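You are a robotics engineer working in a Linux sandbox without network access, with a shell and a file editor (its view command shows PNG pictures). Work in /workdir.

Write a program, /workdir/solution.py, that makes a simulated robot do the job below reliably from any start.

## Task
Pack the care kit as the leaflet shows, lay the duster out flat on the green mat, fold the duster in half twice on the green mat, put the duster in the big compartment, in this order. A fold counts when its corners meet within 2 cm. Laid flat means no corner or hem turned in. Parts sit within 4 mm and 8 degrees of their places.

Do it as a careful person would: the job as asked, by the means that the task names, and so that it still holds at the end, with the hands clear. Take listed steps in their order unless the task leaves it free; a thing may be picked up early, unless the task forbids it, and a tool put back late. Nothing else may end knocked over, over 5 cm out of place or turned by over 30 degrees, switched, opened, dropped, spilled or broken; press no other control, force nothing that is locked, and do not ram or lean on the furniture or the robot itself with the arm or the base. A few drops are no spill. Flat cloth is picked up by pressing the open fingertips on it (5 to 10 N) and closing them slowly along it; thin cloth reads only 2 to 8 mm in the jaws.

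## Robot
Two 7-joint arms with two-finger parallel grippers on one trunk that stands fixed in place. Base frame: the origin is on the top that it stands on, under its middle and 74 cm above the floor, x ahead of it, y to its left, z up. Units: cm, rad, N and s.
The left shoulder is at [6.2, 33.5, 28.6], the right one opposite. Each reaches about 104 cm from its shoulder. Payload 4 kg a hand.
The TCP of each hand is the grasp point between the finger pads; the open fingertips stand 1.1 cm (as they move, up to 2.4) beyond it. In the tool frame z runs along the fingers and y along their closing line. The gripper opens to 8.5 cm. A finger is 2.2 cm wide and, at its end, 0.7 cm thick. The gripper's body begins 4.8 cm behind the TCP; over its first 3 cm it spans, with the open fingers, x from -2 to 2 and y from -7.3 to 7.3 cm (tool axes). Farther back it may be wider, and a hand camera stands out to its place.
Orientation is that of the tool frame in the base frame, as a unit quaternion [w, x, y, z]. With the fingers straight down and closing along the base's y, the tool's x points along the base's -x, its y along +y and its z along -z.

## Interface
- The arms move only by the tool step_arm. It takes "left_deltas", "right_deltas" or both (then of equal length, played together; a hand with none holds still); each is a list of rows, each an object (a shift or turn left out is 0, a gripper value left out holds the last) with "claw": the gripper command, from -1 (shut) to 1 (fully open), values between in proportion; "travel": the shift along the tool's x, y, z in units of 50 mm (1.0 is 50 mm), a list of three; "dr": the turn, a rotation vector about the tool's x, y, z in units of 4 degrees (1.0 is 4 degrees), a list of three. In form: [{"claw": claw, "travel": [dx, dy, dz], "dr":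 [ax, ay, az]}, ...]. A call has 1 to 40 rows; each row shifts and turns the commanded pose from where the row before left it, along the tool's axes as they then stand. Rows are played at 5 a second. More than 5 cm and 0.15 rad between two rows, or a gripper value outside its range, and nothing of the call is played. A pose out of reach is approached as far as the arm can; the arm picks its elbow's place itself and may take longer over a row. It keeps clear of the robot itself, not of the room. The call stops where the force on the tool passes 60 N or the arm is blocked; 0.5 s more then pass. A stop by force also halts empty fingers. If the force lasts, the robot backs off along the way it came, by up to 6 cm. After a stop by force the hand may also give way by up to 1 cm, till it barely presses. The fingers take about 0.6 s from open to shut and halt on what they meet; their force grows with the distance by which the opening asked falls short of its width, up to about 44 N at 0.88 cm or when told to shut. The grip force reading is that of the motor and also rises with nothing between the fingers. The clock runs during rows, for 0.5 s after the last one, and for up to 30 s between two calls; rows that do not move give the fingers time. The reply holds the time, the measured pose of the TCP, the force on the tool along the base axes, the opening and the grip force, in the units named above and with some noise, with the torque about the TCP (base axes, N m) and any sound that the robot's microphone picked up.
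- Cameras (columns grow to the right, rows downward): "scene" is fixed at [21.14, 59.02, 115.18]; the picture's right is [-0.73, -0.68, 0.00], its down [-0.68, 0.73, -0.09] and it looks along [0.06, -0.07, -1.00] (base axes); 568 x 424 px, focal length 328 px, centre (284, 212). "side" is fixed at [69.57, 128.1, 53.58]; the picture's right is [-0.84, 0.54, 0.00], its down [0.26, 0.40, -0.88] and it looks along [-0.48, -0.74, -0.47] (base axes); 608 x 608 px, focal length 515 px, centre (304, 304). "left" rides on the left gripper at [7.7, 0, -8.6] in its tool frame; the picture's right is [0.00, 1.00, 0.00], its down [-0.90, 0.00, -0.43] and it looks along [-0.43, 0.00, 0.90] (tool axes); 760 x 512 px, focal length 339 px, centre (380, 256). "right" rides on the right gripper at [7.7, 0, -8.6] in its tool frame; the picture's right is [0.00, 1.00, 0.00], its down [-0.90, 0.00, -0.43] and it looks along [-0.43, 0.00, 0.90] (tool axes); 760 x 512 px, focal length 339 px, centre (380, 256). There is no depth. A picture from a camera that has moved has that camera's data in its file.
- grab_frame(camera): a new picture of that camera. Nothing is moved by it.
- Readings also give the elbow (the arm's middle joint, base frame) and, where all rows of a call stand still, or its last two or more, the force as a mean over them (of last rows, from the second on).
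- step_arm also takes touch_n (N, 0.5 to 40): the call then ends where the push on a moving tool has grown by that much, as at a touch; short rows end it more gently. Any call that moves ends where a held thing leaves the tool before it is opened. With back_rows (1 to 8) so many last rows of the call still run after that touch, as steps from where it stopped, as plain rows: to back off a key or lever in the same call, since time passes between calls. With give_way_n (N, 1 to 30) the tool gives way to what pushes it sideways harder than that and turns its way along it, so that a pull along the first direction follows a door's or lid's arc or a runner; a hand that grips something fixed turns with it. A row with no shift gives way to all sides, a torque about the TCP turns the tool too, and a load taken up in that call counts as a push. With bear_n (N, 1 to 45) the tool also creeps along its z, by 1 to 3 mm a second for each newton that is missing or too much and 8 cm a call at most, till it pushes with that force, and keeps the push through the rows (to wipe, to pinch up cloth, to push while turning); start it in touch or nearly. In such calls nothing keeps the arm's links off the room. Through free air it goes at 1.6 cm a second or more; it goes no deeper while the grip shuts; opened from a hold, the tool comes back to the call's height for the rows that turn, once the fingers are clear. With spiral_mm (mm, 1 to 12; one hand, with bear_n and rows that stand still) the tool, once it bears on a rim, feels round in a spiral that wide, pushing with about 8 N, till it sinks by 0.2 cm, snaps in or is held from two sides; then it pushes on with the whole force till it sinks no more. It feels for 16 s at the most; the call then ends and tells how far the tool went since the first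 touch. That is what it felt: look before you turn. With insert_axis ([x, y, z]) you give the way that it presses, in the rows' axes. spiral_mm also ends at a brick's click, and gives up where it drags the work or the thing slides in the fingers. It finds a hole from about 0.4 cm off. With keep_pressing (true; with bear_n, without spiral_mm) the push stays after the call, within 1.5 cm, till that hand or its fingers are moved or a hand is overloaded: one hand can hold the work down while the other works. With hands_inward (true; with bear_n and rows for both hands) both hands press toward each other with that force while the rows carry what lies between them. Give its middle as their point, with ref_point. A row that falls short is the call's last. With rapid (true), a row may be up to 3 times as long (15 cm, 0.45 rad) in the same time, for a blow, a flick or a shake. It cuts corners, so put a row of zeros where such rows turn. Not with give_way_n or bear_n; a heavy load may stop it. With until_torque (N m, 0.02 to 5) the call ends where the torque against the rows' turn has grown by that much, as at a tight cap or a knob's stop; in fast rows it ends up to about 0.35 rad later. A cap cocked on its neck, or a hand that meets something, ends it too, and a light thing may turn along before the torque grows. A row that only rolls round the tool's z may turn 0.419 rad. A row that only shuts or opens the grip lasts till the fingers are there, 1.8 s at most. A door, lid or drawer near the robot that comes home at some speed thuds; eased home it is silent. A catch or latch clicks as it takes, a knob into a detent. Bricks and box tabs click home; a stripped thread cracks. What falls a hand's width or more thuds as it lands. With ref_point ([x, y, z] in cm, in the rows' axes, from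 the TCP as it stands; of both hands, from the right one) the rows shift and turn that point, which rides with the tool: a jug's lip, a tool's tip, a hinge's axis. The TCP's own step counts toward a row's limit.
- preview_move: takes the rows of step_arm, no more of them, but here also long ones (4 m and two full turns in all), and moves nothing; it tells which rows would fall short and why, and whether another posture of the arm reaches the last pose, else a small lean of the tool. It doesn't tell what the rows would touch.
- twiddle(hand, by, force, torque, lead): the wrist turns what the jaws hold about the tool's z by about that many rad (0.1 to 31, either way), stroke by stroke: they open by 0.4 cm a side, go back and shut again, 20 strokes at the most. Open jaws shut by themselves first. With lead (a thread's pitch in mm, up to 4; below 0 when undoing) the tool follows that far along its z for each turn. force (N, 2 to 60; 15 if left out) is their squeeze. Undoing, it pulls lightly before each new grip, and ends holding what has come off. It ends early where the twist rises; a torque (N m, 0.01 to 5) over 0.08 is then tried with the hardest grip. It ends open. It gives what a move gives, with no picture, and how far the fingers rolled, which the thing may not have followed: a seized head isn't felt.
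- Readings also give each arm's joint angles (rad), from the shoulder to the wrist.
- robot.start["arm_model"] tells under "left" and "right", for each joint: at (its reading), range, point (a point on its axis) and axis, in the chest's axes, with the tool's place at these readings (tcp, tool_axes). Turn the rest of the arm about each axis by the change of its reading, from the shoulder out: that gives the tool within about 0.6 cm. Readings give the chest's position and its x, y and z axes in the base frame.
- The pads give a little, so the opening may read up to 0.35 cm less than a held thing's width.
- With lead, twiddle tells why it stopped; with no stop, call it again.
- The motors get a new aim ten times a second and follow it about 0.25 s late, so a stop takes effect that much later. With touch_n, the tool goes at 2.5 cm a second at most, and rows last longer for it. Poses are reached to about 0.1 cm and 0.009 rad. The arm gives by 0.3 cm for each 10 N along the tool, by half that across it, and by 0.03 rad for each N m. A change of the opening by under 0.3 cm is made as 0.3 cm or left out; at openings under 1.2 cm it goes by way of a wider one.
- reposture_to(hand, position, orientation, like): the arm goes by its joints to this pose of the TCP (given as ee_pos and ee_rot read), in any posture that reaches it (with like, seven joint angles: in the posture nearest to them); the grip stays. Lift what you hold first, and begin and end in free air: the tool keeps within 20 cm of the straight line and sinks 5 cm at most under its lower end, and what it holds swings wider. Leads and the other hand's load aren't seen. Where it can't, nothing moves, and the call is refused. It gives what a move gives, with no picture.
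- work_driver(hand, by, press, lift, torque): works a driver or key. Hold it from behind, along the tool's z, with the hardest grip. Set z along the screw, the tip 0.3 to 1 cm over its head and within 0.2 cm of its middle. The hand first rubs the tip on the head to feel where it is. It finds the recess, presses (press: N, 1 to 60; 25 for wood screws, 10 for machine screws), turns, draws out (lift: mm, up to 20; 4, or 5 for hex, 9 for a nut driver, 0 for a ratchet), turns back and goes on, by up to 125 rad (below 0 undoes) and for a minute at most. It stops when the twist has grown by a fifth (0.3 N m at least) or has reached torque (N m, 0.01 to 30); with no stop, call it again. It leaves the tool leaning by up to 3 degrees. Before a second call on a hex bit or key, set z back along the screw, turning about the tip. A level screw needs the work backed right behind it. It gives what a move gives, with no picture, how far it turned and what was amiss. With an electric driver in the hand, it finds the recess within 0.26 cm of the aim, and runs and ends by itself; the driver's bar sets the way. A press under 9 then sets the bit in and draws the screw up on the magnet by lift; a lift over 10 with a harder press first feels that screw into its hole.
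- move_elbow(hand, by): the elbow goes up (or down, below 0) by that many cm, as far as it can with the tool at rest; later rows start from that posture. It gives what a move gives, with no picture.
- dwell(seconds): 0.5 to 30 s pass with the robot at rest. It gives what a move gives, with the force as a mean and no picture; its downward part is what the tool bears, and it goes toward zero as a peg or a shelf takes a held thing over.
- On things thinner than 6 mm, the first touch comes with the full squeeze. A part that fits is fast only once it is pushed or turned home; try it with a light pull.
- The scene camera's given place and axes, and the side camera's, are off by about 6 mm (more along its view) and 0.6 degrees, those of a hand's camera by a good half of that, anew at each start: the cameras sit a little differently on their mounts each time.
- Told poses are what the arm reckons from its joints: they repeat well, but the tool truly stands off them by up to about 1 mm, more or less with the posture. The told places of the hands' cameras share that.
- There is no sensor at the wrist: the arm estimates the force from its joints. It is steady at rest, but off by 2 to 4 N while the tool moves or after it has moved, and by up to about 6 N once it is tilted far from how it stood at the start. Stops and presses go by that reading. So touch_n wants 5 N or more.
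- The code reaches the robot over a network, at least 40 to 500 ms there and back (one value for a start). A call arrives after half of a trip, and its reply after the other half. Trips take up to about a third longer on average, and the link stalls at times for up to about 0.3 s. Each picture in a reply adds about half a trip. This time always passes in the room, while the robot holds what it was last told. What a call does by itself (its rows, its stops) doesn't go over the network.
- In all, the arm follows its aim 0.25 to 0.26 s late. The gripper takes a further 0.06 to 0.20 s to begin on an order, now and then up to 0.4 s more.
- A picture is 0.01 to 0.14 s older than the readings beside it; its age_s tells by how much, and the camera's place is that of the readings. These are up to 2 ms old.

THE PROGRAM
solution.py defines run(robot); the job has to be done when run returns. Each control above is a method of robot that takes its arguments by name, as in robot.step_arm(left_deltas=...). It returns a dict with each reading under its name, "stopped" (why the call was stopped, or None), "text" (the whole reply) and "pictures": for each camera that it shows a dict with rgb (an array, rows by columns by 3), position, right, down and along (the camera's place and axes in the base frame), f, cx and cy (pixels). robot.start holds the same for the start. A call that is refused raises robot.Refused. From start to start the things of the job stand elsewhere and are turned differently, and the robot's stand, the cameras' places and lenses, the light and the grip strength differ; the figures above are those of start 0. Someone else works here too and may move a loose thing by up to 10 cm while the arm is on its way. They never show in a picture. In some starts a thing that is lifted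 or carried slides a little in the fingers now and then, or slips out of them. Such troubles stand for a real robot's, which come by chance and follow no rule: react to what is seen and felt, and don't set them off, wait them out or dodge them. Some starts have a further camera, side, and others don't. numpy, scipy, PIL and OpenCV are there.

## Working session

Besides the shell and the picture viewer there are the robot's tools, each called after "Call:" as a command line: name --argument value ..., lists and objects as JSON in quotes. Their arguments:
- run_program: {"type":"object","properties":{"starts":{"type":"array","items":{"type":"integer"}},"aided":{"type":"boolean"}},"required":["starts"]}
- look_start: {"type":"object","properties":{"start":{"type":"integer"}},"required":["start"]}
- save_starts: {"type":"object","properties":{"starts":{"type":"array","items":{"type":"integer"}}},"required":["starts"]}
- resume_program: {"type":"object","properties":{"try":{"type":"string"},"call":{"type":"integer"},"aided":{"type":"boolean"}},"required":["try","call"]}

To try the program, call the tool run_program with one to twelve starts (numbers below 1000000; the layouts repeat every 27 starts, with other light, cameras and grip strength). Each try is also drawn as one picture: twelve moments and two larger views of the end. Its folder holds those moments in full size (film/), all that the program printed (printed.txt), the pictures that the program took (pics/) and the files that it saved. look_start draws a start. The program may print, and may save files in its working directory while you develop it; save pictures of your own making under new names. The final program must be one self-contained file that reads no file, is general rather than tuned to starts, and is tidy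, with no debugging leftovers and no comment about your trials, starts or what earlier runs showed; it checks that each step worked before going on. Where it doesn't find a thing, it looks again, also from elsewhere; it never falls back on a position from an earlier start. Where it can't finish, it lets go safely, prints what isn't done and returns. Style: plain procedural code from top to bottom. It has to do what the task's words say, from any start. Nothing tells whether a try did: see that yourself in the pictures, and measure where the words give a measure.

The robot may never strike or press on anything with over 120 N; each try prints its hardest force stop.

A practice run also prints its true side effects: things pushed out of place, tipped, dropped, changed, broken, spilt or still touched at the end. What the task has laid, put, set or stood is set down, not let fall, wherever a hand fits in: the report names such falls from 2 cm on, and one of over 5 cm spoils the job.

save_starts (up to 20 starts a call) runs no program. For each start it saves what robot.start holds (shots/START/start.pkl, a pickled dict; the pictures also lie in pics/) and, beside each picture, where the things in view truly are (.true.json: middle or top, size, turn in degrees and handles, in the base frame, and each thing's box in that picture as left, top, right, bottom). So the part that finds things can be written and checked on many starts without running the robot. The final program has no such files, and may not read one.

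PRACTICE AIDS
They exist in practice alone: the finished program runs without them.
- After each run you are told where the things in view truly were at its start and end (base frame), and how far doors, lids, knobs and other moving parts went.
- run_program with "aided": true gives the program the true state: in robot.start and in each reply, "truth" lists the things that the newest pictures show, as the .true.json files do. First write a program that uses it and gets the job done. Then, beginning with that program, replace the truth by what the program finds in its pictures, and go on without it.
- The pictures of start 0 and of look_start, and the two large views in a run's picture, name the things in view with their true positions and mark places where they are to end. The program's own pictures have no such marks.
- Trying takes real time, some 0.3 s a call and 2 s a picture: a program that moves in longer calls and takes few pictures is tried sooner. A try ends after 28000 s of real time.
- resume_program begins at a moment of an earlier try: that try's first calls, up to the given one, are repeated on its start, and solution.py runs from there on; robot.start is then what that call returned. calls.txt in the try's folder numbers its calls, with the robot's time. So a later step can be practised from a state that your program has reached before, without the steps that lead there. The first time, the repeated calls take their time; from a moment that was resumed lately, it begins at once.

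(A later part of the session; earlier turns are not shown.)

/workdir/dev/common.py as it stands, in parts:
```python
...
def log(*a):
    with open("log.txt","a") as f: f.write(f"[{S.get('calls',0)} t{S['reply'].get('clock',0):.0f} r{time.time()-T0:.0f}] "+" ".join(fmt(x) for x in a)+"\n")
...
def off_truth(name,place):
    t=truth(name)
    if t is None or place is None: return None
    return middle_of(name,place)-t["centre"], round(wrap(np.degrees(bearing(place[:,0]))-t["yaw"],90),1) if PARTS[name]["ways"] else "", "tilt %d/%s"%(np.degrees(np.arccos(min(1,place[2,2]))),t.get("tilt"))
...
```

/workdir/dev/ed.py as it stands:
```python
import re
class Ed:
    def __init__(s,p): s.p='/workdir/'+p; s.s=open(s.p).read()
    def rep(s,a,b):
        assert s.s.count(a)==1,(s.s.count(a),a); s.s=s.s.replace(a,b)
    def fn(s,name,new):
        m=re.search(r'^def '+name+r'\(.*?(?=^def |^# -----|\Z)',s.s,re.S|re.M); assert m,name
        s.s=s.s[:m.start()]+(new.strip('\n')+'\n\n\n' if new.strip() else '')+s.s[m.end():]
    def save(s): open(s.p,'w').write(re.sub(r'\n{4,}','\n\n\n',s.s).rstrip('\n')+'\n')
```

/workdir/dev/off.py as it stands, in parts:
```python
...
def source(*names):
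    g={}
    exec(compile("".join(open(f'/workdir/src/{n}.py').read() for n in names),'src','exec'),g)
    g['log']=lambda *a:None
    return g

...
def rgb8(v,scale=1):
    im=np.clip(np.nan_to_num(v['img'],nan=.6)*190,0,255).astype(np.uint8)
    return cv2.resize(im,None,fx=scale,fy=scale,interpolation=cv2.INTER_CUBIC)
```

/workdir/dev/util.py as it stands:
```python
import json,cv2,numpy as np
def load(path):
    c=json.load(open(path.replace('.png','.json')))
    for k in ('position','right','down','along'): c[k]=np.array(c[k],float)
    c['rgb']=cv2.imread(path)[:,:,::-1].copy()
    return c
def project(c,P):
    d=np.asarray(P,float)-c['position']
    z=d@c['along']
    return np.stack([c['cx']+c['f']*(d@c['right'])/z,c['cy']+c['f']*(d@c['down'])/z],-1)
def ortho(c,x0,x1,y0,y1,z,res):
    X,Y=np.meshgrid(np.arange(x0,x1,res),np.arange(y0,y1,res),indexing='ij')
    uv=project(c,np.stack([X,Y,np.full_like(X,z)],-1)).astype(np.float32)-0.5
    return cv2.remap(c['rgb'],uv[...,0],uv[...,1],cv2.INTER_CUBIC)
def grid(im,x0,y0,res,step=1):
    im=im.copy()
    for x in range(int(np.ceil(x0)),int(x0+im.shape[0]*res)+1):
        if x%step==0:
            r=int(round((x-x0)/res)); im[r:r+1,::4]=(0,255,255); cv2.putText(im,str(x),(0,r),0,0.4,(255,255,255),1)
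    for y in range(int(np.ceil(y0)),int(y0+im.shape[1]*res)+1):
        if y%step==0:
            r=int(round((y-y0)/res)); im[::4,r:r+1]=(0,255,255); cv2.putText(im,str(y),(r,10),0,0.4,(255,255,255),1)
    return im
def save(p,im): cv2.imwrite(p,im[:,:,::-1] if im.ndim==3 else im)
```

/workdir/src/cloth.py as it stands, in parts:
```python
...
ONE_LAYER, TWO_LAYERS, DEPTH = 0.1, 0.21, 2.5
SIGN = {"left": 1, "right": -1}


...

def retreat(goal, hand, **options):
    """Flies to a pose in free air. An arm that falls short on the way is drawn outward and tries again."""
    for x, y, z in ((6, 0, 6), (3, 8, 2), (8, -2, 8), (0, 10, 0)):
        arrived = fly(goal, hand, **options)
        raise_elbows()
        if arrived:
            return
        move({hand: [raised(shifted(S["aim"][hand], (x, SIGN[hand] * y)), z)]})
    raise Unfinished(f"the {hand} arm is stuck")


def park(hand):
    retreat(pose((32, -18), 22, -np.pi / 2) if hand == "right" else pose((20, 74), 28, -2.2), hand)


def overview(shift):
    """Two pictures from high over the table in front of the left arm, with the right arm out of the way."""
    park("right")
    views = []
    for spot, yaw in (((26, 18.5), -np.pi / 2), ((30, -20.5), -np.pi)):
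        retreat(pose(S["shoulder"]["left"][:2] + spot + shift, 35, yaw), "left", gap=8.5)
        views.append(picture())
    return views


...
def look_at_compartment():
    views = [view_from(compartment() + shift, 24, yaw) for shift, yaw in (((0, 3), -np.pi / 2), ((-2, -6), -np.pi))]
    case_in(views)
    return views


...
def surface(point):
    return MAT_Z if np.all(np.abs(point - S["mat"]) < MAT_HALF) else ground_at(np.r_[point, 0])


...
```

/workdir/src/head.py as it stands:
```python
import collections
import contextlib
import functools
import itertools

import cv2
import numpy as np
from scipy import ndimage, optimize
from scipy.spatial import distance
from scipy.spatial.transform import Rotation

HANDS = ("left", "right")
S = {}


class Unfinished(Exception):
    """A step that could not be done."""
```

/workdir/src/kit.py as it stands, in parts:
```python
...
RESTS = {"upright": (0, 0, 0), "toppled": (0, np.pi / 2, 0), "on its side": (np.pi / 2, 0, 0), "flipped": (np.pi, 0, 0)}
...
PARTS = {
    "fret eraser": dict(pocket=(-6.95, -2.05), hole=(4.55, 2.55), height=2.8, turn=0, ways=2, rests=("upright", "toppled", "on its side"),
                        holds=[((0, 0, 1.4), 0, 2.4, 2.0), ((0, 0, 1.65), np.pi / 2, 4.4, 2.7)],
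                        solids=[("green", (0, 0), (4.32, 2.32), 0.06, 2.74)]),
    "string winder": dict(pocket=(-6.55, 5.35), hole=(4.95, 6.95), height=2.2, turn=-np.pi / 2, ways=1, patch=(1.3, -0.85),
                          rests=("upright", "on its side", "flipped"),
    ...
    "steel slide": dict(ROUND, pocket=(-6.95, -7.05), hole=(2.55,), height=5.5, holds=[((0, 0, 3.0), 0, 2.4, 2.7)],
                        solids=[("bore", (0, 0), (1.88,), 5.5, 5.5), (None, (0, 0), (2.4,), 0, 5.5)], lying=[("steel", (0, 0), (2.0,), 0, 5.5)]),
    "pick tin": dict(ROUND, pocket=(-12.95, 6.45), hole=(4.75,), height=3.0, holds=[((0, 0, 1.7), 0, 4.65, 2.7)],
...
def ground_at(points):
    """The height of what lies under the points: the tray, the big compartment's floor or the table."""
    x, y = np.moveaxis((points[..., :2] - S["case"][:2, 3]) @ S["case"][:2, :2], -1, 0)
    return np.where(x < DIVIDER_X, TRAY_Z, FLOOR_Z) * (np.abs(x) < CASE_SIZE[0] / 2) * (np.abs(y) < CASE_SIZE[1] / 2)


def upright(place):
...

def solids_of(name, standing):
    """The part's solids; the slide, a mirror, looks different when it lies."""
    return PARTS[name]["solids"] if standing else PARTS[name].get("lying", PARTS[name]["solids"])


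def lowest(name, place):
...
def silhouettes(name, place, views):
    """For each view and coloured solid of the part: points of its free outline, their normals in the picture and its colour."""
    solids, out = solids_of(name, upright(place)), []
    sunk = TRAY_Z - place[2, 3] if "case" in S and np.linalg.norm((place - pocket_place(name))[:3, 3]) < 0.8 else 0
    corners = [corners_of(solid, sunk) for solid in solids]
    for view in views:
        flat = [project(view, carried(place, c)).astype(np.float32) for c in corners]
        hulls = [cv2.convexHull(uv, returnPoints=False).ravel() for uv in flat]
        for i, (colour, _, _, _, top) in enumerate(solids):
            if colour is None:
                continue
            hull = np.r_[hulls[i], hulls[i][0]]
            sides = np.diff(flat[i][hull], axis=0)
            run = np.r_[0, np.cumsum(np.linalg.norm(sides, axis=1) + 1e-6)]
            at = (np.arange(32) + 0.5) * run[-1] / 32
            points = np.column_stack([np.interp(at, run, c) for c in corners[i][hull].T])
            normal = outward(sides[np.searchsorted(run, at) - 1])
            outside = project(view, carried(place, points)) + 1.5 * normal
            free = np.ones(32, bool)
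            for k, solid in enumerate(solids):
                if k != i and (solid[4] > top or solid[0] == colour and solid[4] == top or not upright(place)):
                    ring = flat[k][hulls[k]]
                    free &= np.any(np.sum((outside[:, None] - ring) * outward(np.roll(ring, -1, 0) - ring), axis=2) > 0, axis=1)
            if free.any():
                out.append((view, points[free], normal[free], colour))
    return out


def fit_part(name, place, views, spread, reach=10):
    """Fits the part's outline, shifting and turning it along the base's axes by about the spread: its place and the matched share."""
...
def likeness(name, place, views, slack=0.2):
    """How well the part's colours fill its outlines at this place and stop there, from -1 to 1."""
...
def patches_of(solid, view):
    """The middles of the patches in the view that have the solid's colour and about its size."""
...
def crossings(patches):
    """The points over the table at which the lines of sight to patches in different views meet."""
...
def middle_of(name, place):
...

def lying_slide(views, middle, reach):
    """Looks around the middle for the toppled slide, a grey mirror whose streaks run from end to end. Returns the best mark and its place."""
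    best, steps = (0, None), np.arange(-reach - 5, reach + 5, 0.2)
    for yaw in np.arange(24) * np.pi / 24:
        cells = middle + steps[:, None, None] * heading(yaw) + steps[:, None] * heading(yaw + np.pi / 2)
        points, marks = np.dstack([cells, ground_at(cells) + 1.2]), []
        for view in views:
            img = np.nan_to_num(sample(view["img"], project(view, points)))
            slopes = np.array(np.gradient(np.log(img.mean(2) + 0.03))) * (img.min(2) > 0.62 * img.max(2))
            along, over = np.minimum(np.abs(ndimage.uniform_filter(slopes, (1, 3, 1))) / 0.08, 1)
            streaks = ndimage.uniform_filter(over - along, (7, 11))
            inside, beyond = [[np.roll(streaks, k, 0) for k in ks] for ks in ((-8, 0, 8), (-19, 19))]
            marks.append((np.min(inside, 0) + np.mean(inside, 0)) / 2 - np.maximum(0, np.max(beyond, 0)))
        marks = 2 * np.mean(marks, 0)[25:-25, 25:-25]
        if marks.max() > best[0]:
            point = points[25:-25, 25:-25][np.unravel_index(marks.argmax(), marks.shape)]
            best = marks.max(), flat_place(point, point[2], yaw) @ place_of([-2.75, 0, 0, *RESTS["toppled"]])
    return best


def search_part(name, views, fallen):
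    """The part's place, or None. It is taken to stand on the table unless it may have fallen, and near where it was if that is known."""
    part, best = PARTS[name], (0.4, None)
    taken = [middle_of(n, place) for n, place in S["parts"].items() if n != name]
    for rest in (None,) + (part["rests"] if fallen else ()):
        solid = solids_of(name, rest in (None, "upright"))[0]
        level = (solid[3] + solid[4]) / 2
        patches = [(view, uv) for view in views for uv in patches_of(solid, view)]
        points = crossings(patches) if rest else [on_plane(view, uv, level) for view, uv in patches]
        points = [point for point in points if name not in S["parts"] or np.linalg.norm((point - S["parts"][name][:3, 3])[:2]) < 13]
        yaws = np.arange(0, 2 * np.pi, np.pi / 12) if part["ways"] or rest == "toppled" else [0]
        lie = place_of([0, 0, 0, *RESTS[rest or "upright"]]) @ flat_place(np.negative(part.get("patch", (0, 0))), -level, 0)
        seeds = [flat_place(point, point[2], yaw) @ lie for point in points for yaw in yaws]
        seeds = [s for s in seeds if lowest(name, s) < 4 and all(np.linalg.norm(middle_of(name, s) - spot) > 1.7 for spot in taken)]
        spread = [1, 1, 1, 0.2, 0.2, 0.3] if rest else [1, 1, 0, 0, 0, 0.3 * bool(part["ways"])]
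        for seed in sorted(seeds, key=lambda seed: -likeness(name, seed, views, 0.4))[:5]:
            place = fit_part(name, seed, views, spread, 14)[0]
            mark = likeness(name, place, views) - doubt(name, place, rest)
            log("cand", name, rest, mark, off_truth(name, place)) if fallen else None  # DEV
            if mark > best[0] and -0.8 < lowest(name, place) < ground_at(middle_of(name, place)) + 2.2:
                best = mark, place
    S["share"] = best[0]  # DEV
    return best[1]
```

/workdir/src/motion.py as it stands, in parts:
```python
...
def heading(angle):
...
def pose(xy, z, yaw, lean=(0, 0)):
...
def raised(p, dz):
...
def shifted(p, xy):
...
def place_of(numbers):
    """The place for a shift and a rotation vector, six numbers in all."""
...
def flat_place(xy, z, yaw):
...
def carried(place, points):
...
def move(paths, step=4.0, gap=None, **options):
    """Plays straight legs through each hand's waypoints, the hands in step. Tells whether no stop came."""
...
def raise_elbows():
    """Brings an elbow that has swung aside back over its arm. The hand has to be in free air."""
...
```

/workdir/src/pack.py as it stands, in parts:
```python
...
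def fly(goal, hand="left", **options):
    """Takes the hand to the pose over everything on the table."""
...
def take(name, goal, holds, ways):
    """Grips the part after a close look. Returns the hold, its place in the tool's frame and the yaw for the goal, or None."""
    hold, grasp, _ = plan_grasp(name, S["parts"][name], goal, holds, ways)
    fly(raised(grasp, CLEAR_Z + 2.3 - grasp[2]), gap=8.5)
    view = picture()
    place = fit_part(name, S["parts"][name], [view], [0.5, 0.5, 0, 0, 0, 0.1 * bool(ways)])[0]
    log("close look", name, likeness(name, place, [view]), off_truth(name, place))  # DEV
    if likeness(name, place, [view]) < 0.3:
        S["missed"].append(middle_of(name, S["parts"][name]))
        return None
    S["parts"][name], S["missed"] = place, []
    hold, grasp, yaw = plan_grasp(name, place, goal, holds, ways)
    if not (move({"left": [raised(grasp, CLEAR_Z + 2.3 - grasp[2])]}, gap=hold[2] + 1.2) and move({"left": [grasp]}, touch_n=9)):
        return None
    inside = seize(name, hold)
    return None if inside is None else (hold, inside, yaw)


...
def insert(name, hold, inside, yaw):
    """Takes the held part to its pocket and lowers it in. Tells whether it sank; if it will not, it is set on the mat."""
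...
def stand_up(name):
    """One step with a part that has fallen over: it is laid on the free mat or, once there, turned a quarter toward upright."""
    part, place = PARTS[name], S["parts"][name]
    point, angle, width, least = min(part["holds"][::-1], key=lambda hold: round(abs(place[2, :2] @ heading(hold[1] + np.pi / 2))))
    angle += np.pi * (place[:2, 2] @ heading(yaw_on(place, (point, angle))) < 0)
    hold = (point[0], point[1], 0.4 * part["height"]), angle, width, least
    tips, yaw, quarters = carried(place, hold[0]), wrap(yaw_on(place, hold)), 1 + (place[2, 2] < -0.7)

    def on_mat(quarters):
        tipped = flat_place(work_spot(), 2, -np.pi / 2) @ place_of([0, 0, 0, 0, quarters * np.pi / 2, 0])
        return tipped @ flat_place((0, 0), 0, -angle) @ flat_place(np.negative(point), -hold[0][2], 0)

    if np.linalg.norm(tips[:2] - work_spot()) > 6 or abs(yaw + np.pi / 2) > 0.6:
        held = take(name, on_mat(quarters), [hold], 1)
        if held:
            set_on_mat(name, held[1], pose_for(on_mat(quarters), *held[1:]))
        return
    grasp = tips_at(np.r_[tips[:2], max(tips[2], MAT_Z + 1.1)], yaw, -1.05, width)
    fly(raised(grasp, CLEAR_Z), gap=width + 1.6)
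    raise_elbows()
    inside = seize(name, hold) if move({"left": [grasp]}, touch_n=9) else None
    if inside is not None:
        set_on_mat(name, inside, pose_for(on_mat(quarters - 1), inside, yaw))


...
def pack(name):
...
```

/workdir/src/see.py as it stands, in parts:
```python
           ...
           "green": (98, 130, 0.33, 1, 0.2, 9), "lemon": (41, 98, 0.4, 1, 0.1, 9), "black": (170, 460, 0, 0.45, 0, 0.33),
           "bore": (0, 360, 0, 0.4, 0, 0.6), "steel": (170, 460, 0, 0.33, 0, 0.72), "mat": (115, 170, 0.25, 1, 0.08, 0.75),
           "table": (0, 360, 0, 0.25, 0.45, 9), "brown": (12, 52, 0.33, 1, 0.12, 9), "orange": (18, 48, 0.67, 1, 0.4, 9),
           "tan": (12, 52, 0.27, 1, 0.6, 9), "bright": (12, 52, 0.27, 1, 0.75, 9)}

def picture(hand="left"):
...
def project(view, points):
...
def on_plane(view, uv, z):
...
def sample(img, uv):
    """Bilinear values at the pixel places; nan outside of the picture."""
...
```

```bash
cd /workdir && python3 - <<'E'
import sys; sys.path.insert(0,'dev')
from ed import Ed
e=Ed('src/see.py')
e.rep('''"bore": (0, 360, 0, 0.4, 0, 0.6), "steel": (170, 460, 0, 0.33, 0, 0.72), "mat": (115, 170, 0.25, 1, 0.08, 0.75),
           "table": (0, 360, 0, 0.25, 0.45, 9), "brown": (12, 52, 0.33, 1, 0.12, 9), "orange": (18, 48, 0.67, 1, 0.4, 9),
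           "tan": (12, 52, 0.27, 1, 0.6, 9), "bright": (12, 52, 0.27, 1, 0.75, 9)}''','''"bore": (0, 360, 0, 0.4, 0, 0.6), "mat": (115, 170, 0.25, 1, 0.08, 0.75), "table": (0, 360, 0, 0.25, 0.45, 9),
           "brown": (12, 52, 0.33, 1, 0.12, 9), "orange": (18, 48, 0.67, 1, 0.4, 9), "tan": (12, 52, 0.27, 1, 0.6, 9),
           "bright": (12, 52, 0.27, 1, 0.75, 9)}''')
e.save()
e=Ed('src/kit.py')
e.rep('''solids=[("bore", (0, 0), (1.88,), 5.5, 5.5), (None, (0, 0), (2.4,), 0, 5.5)], lying=[("steel", (0, 0), (2.0,), 0, 5.5)]),''',
      '''rests=("upright",), solids=[("bore", (0, 0), (1.88,), 5.5, 5.5), (None, (0, 0), (2.4,), 0, 5.5)]),''')
e.fn('solids_of','')
e.rep('solids, out = solids_of(name, upright(place)), []','solids, out = PARTS[name]["solids"], []')
e.fn('doubt','''
def doubt(middles):
    """How much better than usual a part has to match at these points: far from the case, behind it by the leaflet, or where it was missed."""
    x, y = np.moveaxis(middles[..., :2] - S["case"][:2, 3], -1, 0)
    return 0.15 * (2 * (np.hypot(x, y) > 42) + (x < -24) + sum(np.linalg.norm(middles - spot, axis=-1) < 1.7 for spot in S["missed"]))
''')
e.fn('lying_slide','''
def lying_slide(views, middle, reach):
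    """Looks around the middle for the toppled slide, a grey mirror whose streaks run from end to end. Returns the best mark and its place."""
    best, steps = (0, None), np.arange(-reach - 5, reach + 5, 0.2)
    for yaw in np.arange(24) * np.pi / 24:
        cells = middle + steps[:, None, None] * heading(yaw) + steps[:, None] * heading(yaw + np.pi / 2)
        points, marks = np.dstack([cells, ground_at(cells) + 1.2]), []
        for view in views:
            img = np.nan_to_num(sample(view["img"], project(view, points)))
            slopes = np.array(np.gradient(np.log(img.mean(2) + 0.03))) * (img.min(2) > 0.62 * img.max(2))
            along, over = np.minimum(np.abs(ndimage.uniform_filter(slopes, (1, 3, 1))) / 0.08, 1)
            streaks = ndimage.uniform_filter(over - along, (7, 11))
            inside, beyond = [[np.roll(streaks, k, 0) for k in shifts] for shifts in ((-8, 0, 8), (-19, 19))]
            marks.append(np.min(inside, 0) + np.mean(inside, 0) - 2 * np.maximum(0, np.max(beyond, 0)))
        points, marks = points[25:-25, 25:-25], np.mean(marks, 0)[25:-25, 25:-25] - 0.25
        for name in S["parts"].keys() - {"steel slide"}:
            marks *= np.linalg.norm((points - middle_of(name, S["parts"][name]))[..., :2], axis=2) > PARTS[name]["holds"][0][2] / 2 + 0.7
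        marks -= doubt(points)
        if marks.max() > best[0]:
            point = points[np.unravel_index(marks.argmax(), marks.shape)]
            best = marks.max(), flat_place(point, point[2], yaw) @ place_of([-PARTS["steel slide"]["height"] / 2, 0, 0, *RESTS["toppled"]])
    return best
''')
e.fn('search_part','''
def search_part(name, views, fallen):
    """The part's place, or None. It is taken to stand on the table unless it may have fallen, and near where it was if that is known."""
    part, solid, found = PARTS[name], PARTS[name]["solids"][0], [(0.4, None)]
    level, others = (solid[3] + solid[4]) / 2, {n: place for n, place in S["parts"].items() if n != name}
    taken, tops = [[carried(place, (0, 0, share * PARTS[n]["height"])) for n, place in others.items()] for share in (0.5, 1)]
    patches = [(view, uv) for view in views for uv in patches_of(solid, view)
               if solid[0] != "bore" or all(np.linalg.norm(on_plane(view, uv, top[2]) - top) > 1.2 for top in tops)]
    for rest in (None,) + (part["rests"] if fallen else ()):
        points = crossings(patches) if rest else [on_plane(view, uv, level) for view, uv in patches]
        points = [point for point in points if name not in S["parts"] or np.linalg.norm((point - S["parts"][name][:3, 3])[:2]) < 13]
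        yaws = np.arange(0, 2 * np.pi, np.pi / 12) if part["ways"] or rest == "toppled" else [0]
        lie = place_of([0, 0, 0, *RESTS[rest or "upright"]]) @ flat_place(np.negative(part.get("patch", (0, 0))), -level, 0)
        seeds = [flat_place(point, point[2], yaw) @ lie for point in points for yaw in yaws]
        seeds = [s for s in seeds if lowest(name, s) < 4 and all(np.linalg.norm(middle_of(name, s) - spot) > 1.7 for spot in taken)]
        spread = [1, 1, 1, 0.2, 0.2, 0.3] if rest else [1, 1, 0, 0, 0, 0.3 * bool(part["ways"])]
        handicap = {None: 0, "upright": 0.05}.get(rest, 0.08) + 0.15 * (solid[0] == "bore")
        for seed in sorted(seeds, key=lambda seed: -likeness(name, seed, views, 0.4))[:5]:
            place = fit_part(name, seed, views, spread, 14)[0]
            if -0.8 < lowest(name, place) < ground_at(middle_of(name, place)) + 2.2:
                found.append((likeness(name, place, views) - handicap - doubt(middle_of(name, place)), place))
                log("cand", name, rest, found[-1][0], off_truth(name, place)) if fallen else None  # DEV
    if fallen and name == "steel slide":
        found.append(lying_slide(views, np.mean([on_plane(view, view["centre"], 0)[:2] for view in views], axis=0), 18))
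        log("cand", name, "lying", found[-1][0], off_truth(name, found[-1][1]) if found[-1][1] is not None else [[99, 99, 99]]) if fallen else None  # DEV
    S["share"] = max(mark for mark, _ in found)  # DEV
    return max(found, key=lambda match: match[0])[1]
''')
e.save()
e=Ed('src/pack.py')
e.rep('''    view = picture()
    place = fit_part(name, S["parts"][name], [view], [0.5, 0.5, 0, 0, 0, 0.1 * bool(ways)])[0]
    log("close look", name, likeness(name, place, [view]), off_truth(name, place))  # DEV
    if likeness(name, place, [view]) < 0.3:
''','''    views, place = [picture()], S["parts"][name]
    if name == "steel slide" and not upright(place):
        mark, place = lying_slide(views, middle_of(name, place)[:2], 1.5)
    else:
        place = fit_part(name, place, views, [0.5, 0.5, 0, 0, 0, 0.1 * bool(ways)])[0]
        mark = likeness(name, place, views)
    log("close look", name, mark, off_truth(name, place))  # DEV
    if mark < 0.3:
''')
e.rep('''        held = take(name, on_mat(quarters), [hold], 1)
''','''        shares = (0.4,) if part["ways"] else (0.4, 0.2, 0.6)
        held = take(name, on_mat(quarters), [((point[0], point[1], share * part["height"]), angle, width, least) for share in shares], 1)
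''')
e.fn('view_from','''
def retreat(goal, hand, **options):
    """Flies to a pose in free air. An arm that falls short on the way is drawn outward and tries again. Tells whether it got there."""
    for x, y, z in ((6, 0, 6), (3, 8, 2), (8, -2, 8), (0, 10, 0)):
        arrived = fly(goal, hand, **options)
        raise_elbows()
        if arrived:
            return True
        move({hand: [raised(shifted(S["aim"][hand], (x, SIGN[hand] * y)), z)]})
    return False


def view_from(xy, z, yaw):
    goal = pose(xy, z, yaw)
    if not fly(goal) and np.linalg.norm((S["aim"]["left"] - goal)[:3]) > 12:
        retreat(goal, "left")
    return picture()
''')
e.save()
e=Ed('src/cloth.py')
e.fn('retreat','')
e.rep('''    retreat(pose((32, -18), 22, -np.pi / 2) if hand == "right" else pose((20, 74), 28, -2.2), hand)
''','''    if not retreat(pose((32, -18), 22, -np.pi / 2) if hand == "right" else pose((20, 74), 28, -2.2), hand):
        raise Unfinished(f"the {hand} arm is stuck")
''')
e.rep('''        retreat(pose(S["shoulder"]["left"][:2] + spot + shift, 35, yaw), "left", gap=8.5)
''','''        if not retreat(pose(S["shoulder"]["left"][:2] + spot + shift, 35, yaw), "left", gap=8.5):
            raise Unfinished("the left arm is stuck")
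''')
e.rep('''SIGN = {"left": 1, "right": -1}
''','')
e.rep("else ground_at(np.r_[point, 0])","else ground_at(point)")
e.save()
e=Ed('src/head.py')
e.rep('''HANDS = ("left", "right")
''','''HANDS = ("left", "right")
SIGN = {"left": 1, "right": -1}
''')
e.save()
E
grep -n "solids_of\|ground_at\|doubt(" src/*.py | grep -v kin
cat > dev/t52.py <<'E'
import sys,time; sys.path.insert(0,'/workdir/dev')
from off import *
G=source('head','motion','see','kit')
def load(f):
    d=pickle.load(open(f,'rb')); d['rgb']=cv2.imdecode(d['png'],1)
    G['S'].update(mount=d['mount'],white=d['white'],case=d['case'],parts=d['parts'],missed=[])
    return G['prepared'](d,d['hand'],d['tool'],d['gap']),d
np.set_printoptions(precision=2,suppress=True)
for run,ns in (('080_start225',(15,18,21,24,27,30,33,40,44)),('012_start7',(24,28,31,35))):
  for n in ns:
    vs=[load(f'/workdir/runs/{run}/k{n+i:03d}.pkl') for i in range(3)]; t=vs[0][1]['truth']['steel slide']
    G['S']['parts'].pop('steel slide',None)
    cands=[]
    G['off_truth']=lambda name,p:(G['middle_of'](name,p)-t['centre'],round(np.degrees(G['bearing'](p[:,2]))%180),round(np.degrees(np.arccos(min(1,p[2,2])))))
    G['log']=lambda *a:cands.append(a[2:])
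    t0=time.time(); p=G['search_part']('steel slide',[v for v,_ in vs],True)
    cands.sort(key=lambda c:-c[1])
    print(run,n,'%.1fs'%(time.time()-t0),'FOUND' if p is not None else '-',t['yaw'],[(c[0],round(float(c[1]),2),c[2]) for c in cands[:1]],'| false',[(c[0],round(float(c[1]),2),c[2][0]) for c in cands if np.linalg.norm(c[2][0])>2][:1])
for n in (27,34):
    v,d=load(f'/workdir/runs/012_start7/k{n:03d}.pkl'); t=d['truth']['steel slide']
    print(n,d['tool'][:3,3],G['lying_slide']([v],np.array(t['centre'][:2]),1.5)[0])
E
python3 dev/t52.py
```

```text
src/cloth.py:178:    return MAT_Z if np.all(np.abs(point - S["mat"]) < MAT_HALF) else ground_at(point)
src/kit.py:95:def ground_at(points):
src/kit.py:190:def doubt(middles):
src/kit.py:201:        points, marks = np.dstack([cells, ground_at(cells) + 1.2]), []
src/kit.py:212:        marks -= doubt(points)
src/kit.py:237:            if -0.8 < lowest(name, place) < ground_at(middle_of(name, place)) + 2.2:
src/kit.py:238:                found.append((likeness(name, place, views) - handicap - doubt(middle_of(name, place)), place))
src/pack.py:111:        tips[2] = max(tips[2] - 0.6 * (not upright(place)), ground_at(tips) + 0.3)
080_start225 15 1.2s FOUND 127.0 [('lying', 0.69, (array([-0.44,  0.37,  0.1 ]), 38, 90))] | false [(None, 0.33, array([-21.61, -45.74,   1.65]))]
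080_start225 18 1.2s FOUND 127.0 [('lying', 0.69, (array([-0.49,  0.19,  0.1 ]), 38, 90))] | false [(None, 0.23, array([  1.24, -12.44,   1.65]))]
080_start225 21 1.3s - 127.0 [('lying', 0.24, (array([-2.73, -3.73,  0.1 ]), 98, 90))] | false [('lying', 0.24, array([-2.73, -3.73,  0.1 ]))]
080_start225 24 1.2s - 127.0 [('lying', 0.33, (array([-0.75,  0.14,  0.1 ]), 38, 90))] | false [(None, 0.27, array([ 2.21, -9.97,  1.65]))]
080_start225 27 1.2s FOUND 127.0 [('lying', 0.86, (array([0.17, 0.26, 0.1 ]), 38, 90))] | false [(None, 0.22, array([ -0.2 , -10.88,   1.65]))]
080_start225 30 1.2s - 127.0 [(None, 0.09, (array([-33.  , -28.7 ,   1.65]), 119, 0))] | false [(None, 0.09, array([-33.  , -28.7 ,   1.65]))]
080_start225 33 1.2s FOUND 127.0 [('lying', 0.67, (array([-2.72, -4.13,  0.1 ]), 105, 90))] | false [('lying', 0.67, array([-2.72, -4.13,  0.1 ]))]
080_start225 40 1.1s - 127.0 [('upright', 0.21, (array([ 13.02, -43.86,   3.67]), 52, 8))] | false [('upright', 0.21, array([ 13.02, -43.86,   3.67]))]
080_start225 44 1.0s - 127.0 [('lying', 0.0, [[99, 99, 99]])] | false [('lying', 0.0, [99, 99, 99])]
012_start7 24 1.2s FOUND 8.0 [('lying', 0.95, (array([-0.06, -0.21,  0.1 ]), 98, 90))] | false [(None, 0.19, array([-14.71, -37.44,   1.05]))]
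012_start7 28 1.2s - 8.0 [(None, 0.38, (array([-18.85,  -5.27,   1.05]), 27, 0))] | false [(None, 0.38, array([-18.85,  -5.27,   1.05]))]
012_start7 31 1.3s FOUND 8.0 [('lying', 0.53, (array([ 0.16, -0.88,  0.1 ]), 90, 90))] | false [(None, 0.37, array([-18.54,  -5.23,   1.05]))]
012_start7 35 1.3s FOUND 8.0 [(None, 0.44, (array([-19.01,  -5.24,   1.05]), 34, 0))] | false [(None, 0.44, array([-19.01,  -5.24,   1.05]))]
27 [16.41 87.42 12.85] 0
34 [15.72 89.08 12.91] 0
```

```bash
cd /workdir && cat > dev/t53.py <<'E'
import sys,time; sys.path.insert(0,'/workdir/dev')
from off import *
G=source('head','motion','see','kit')
def load(f):
    d=pickle.load(open(f,'rb')); d['rgb']=cv2.imdecode(d['png'],1)
    G['S'].update(mount=d['mount'],white=d['white'],case=d['case'],parts=d['parts'],missed=[])
    return G['prepared'](d,d['hand'],d['tool'],d['gap']),d
T=[]
for run,n0,pt in (('080_start225',33,(9.6,86.8,1.2)),('012_start7',35,(10,63,2.7))):
  for n in range(n0,n0+3):
    v,d=load(f'/workdir/runs/{run}/k{n:03d}.pkl')
    u,w=np.int32(G['project'](v,np.array(pt))); im=np.pad(rgb8(v),((300,300),(300,300),(0,0))).copy(); cv2.circle(im,(int(u)+300,int(w)+300),2,(0,255,0),-1)
    T.append(cv2.resize(im[w+240:w+360,u+240:u+360],None,fx=2,fy=2,interpolation=cv2.INTER_CUBIC))
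  print({k:np.round(p[:3,3],1) for k,p in d['parts'].items()},d['truth']['pick tin']['centre'])
cv2.imwrite('/tmp/a.png',np.hstack(T)[:,:,::-1])
E
python3 dev/t53.py
```

```text
{'fret eraser': array([11.7, 70.2,  0.6]), 'string winder': array([12.1, 77.6,  0.6]), 'pick tin': array([13.1, 86.7, -0. ]), 'cleaner bottle': array([-13.4,  83.4,  -0. ]), 'lemon oil bottle': array([ 2.8, 86.7,  0. ]), 'string wax stick': array([14.2, 96. , -0. ])} [13.0, 86.8, 1.5]
{'fret eraser': array([24.4, 81.5, -0. ]), 'string winder': array([38., 88.,  0.]), 'pick tin': array([18., 83., -0.]), 'lemon oil bottle': array([13.9, 89.2,  0. ]), 'string wax stick': array([19.3, 90.3,  0. ]), 'cleaner bottle': array([10.7, 60.2,  0.6])} [18.0, 82.9, 1.5]
```

View /tmp/a.png

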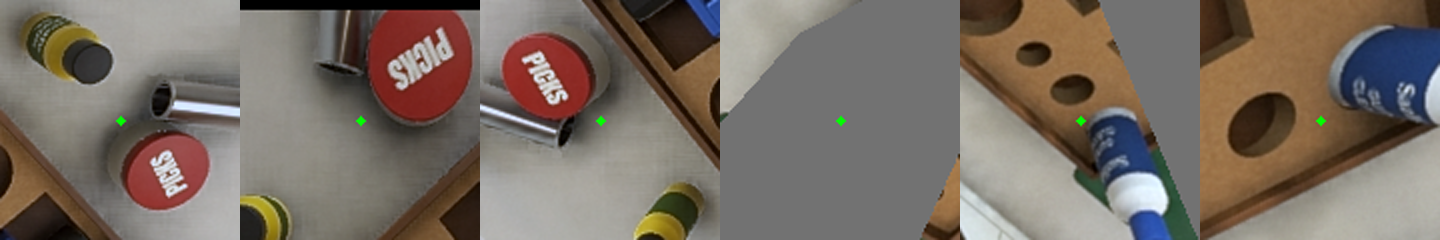

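```bash
cd /workdir && python3 - <<'E'
import sys; sys.path.insert(0,'dev')
from ed import Ed
e=Ed('src/kit.py')
e.rep('''            along, over = np.minimum(np.abs(ndimage.uniform_filter(slopes, (1, 3, 1))) / 0.08, 1)
            streaks = ndimage.uniform_filter(over - along, (7, 11))
''','''            along, over = np.clip(ndimage.uniform_filter(slopes, (1, 3, 1)) / 0.07, -1, 1)
            streaks = ndimage.uniform_filter(np.abs(over) - np.abs(along), (7, 13)) - np.abs(ndimage.uniform_filter(over, (7, 13)))
''')
e.rep("np.mean(marks, 0)[25:-25, 25:-25] - 0.25","np.mean(marks, 0)[25:-25, 25:-25]")
e.save()
E
cat >> dev/t52.py <<'E'
for run,ns in (('080_start225',range(15,23)),('012_start7',range(24,27))):
  for n in ns:
    v,d=load(f'/workdir/runs/{run}/k{n:03d}.pkl'); t=d['truth']['steel slide']; m,p=G['lying_slide']([v],np.array(t['centre'][:2])+.3,1.5)
    print(n,round(m,2),p is not None and G['off_truth']('steel slide',p))
E
python3 dev/t52.py
```

```text
080_start225 15 1.1s FOUND 127.0 [('lying', 0.57, (array([0.52, 0.1 , 0.1 ]), 38, 90))] | false [(None, 0.33, array([-21.61, -45.74,   1.65]))]
080_start225 18 1.1s FOUND 127.0 [('lying', 0.6, (array([-0.18,  0.44,  0.1 ]), 38, 90))] | false [(None, 0.23, array([  1.24, -12.44,   1.65]))]
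080_start225 21 1.2s - 127.0 [('lying', 0.23, (array([ 0.7 , -0.54,  0.1 ]), 38, 90))] | false [(None, 0.22, array([  1.27, -11.79,   1.65]))]
080_start225 24 1.2s - 127.0 [(None, 0.27, (array([ 2.21, -9.97,  1.65]), 21, 0))] | false [(None, 0.27, array([ 2.21, -9.97,  1.65]))]
080_start225 27 1.2s FOUND 127.0 [('lying', 0.77, (array([0.05, 0.42, 0.1 ]), 38, 90))] | false [(None, 0.22, array([ -0.2 , -10.88,   1.65]))]
080_start225 30 1.1s - 127.0 [('lying', 0.21, (array([  9.52, -29.69,   0.1 ]), 15, 90))] | false [('lying', 0.21, array([  9.52, -29.69,   0.1 ]))]
080_start225 33 1.2s - 127.0 [('upright', 0.22, (array([-16.47, -22.3 ,   2.85]), 106, 11))] | false [('upright', 0.22, array([-16.47, -22.3 ,   2.85]))]
080_start225 40 1.1s - 127.0 [('lying', 0.25, (array([ 18.6 , -30.23,   0.1 ]), 7, 90))] | false [('lying', 0.25, array([ 18.6 , -30.23,   0.1 ]))]
080_start225 44 1.0s - 127.0 [('lying', 0.0, [[99, 99, 99]])] | false [('lying', 0.0, [99, 99, 99])]
012_start7 24 1.1s FOUND 8.0 [('lying', 0.8, (array([ 0.14, -0.18,  0.1 ]), 98, 90))] | false [(None, 0.19, array([-14.71, -37.44,   1.05]))]
012_start7 28 1.2s - 8.0 [(None, 0.38, (array([-18.85,  -5.27,   1.05]), 27, 0))] | false [(None, 0.38, array([-18.85,  -5.27,   1.05]))]
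012_start7 31 1.0s FOUND 8.0 [('lying', 0.57, (array([ 0.16, -0.68,  0.1 ]), 90, 90))] | false [(None, 0.37, array([-18.54,  -5.23,   1.05]))]
012_start7 35 1.0s FOUND 8.0 [(None, 0.44, (array([-19.01,  -5.24,   1.05]), 34, 0))] | false [(None, 0.44, array([-19.01,  -5.24,   1.05]))]
27 [16.41 87.42 12.85] 0
34 [15.72 89.08 12.91] 0
15 1.05 (array([0.16, 0.32, 0.1 ]), 38, 90)
16 0.7 (array([0.07, 0.76, 0.1 ]), 38, 90)
17 0.2 (array([0.72, 0.24, 0.1 ]), 38, 90)
18 1.2 (array([-0.24,  0.51,  0.1 ]), 38, 90)
19 0.65 (array([-0.45,  1.11,  0.1 ]), 38, 90)
20 0.29 (array([ 1.29, -0.27,  0.1 ]), 45, 90)
21 1.05 (array([0.2, 0.6, 0.1]), 38, 90)
22 0.51 (array([0.72, 0.24, 0.1 ]), 38, 90)
24 0.94 (array([ 0.29, -0.41,  0.1 ]), 98, 90)
25 1.08 (array([-0.13, -0.26,  0.1 ]), 98, 90)
26 1.24 (array([0.19, 0.39, 0.1 ]), 98, 90)
```

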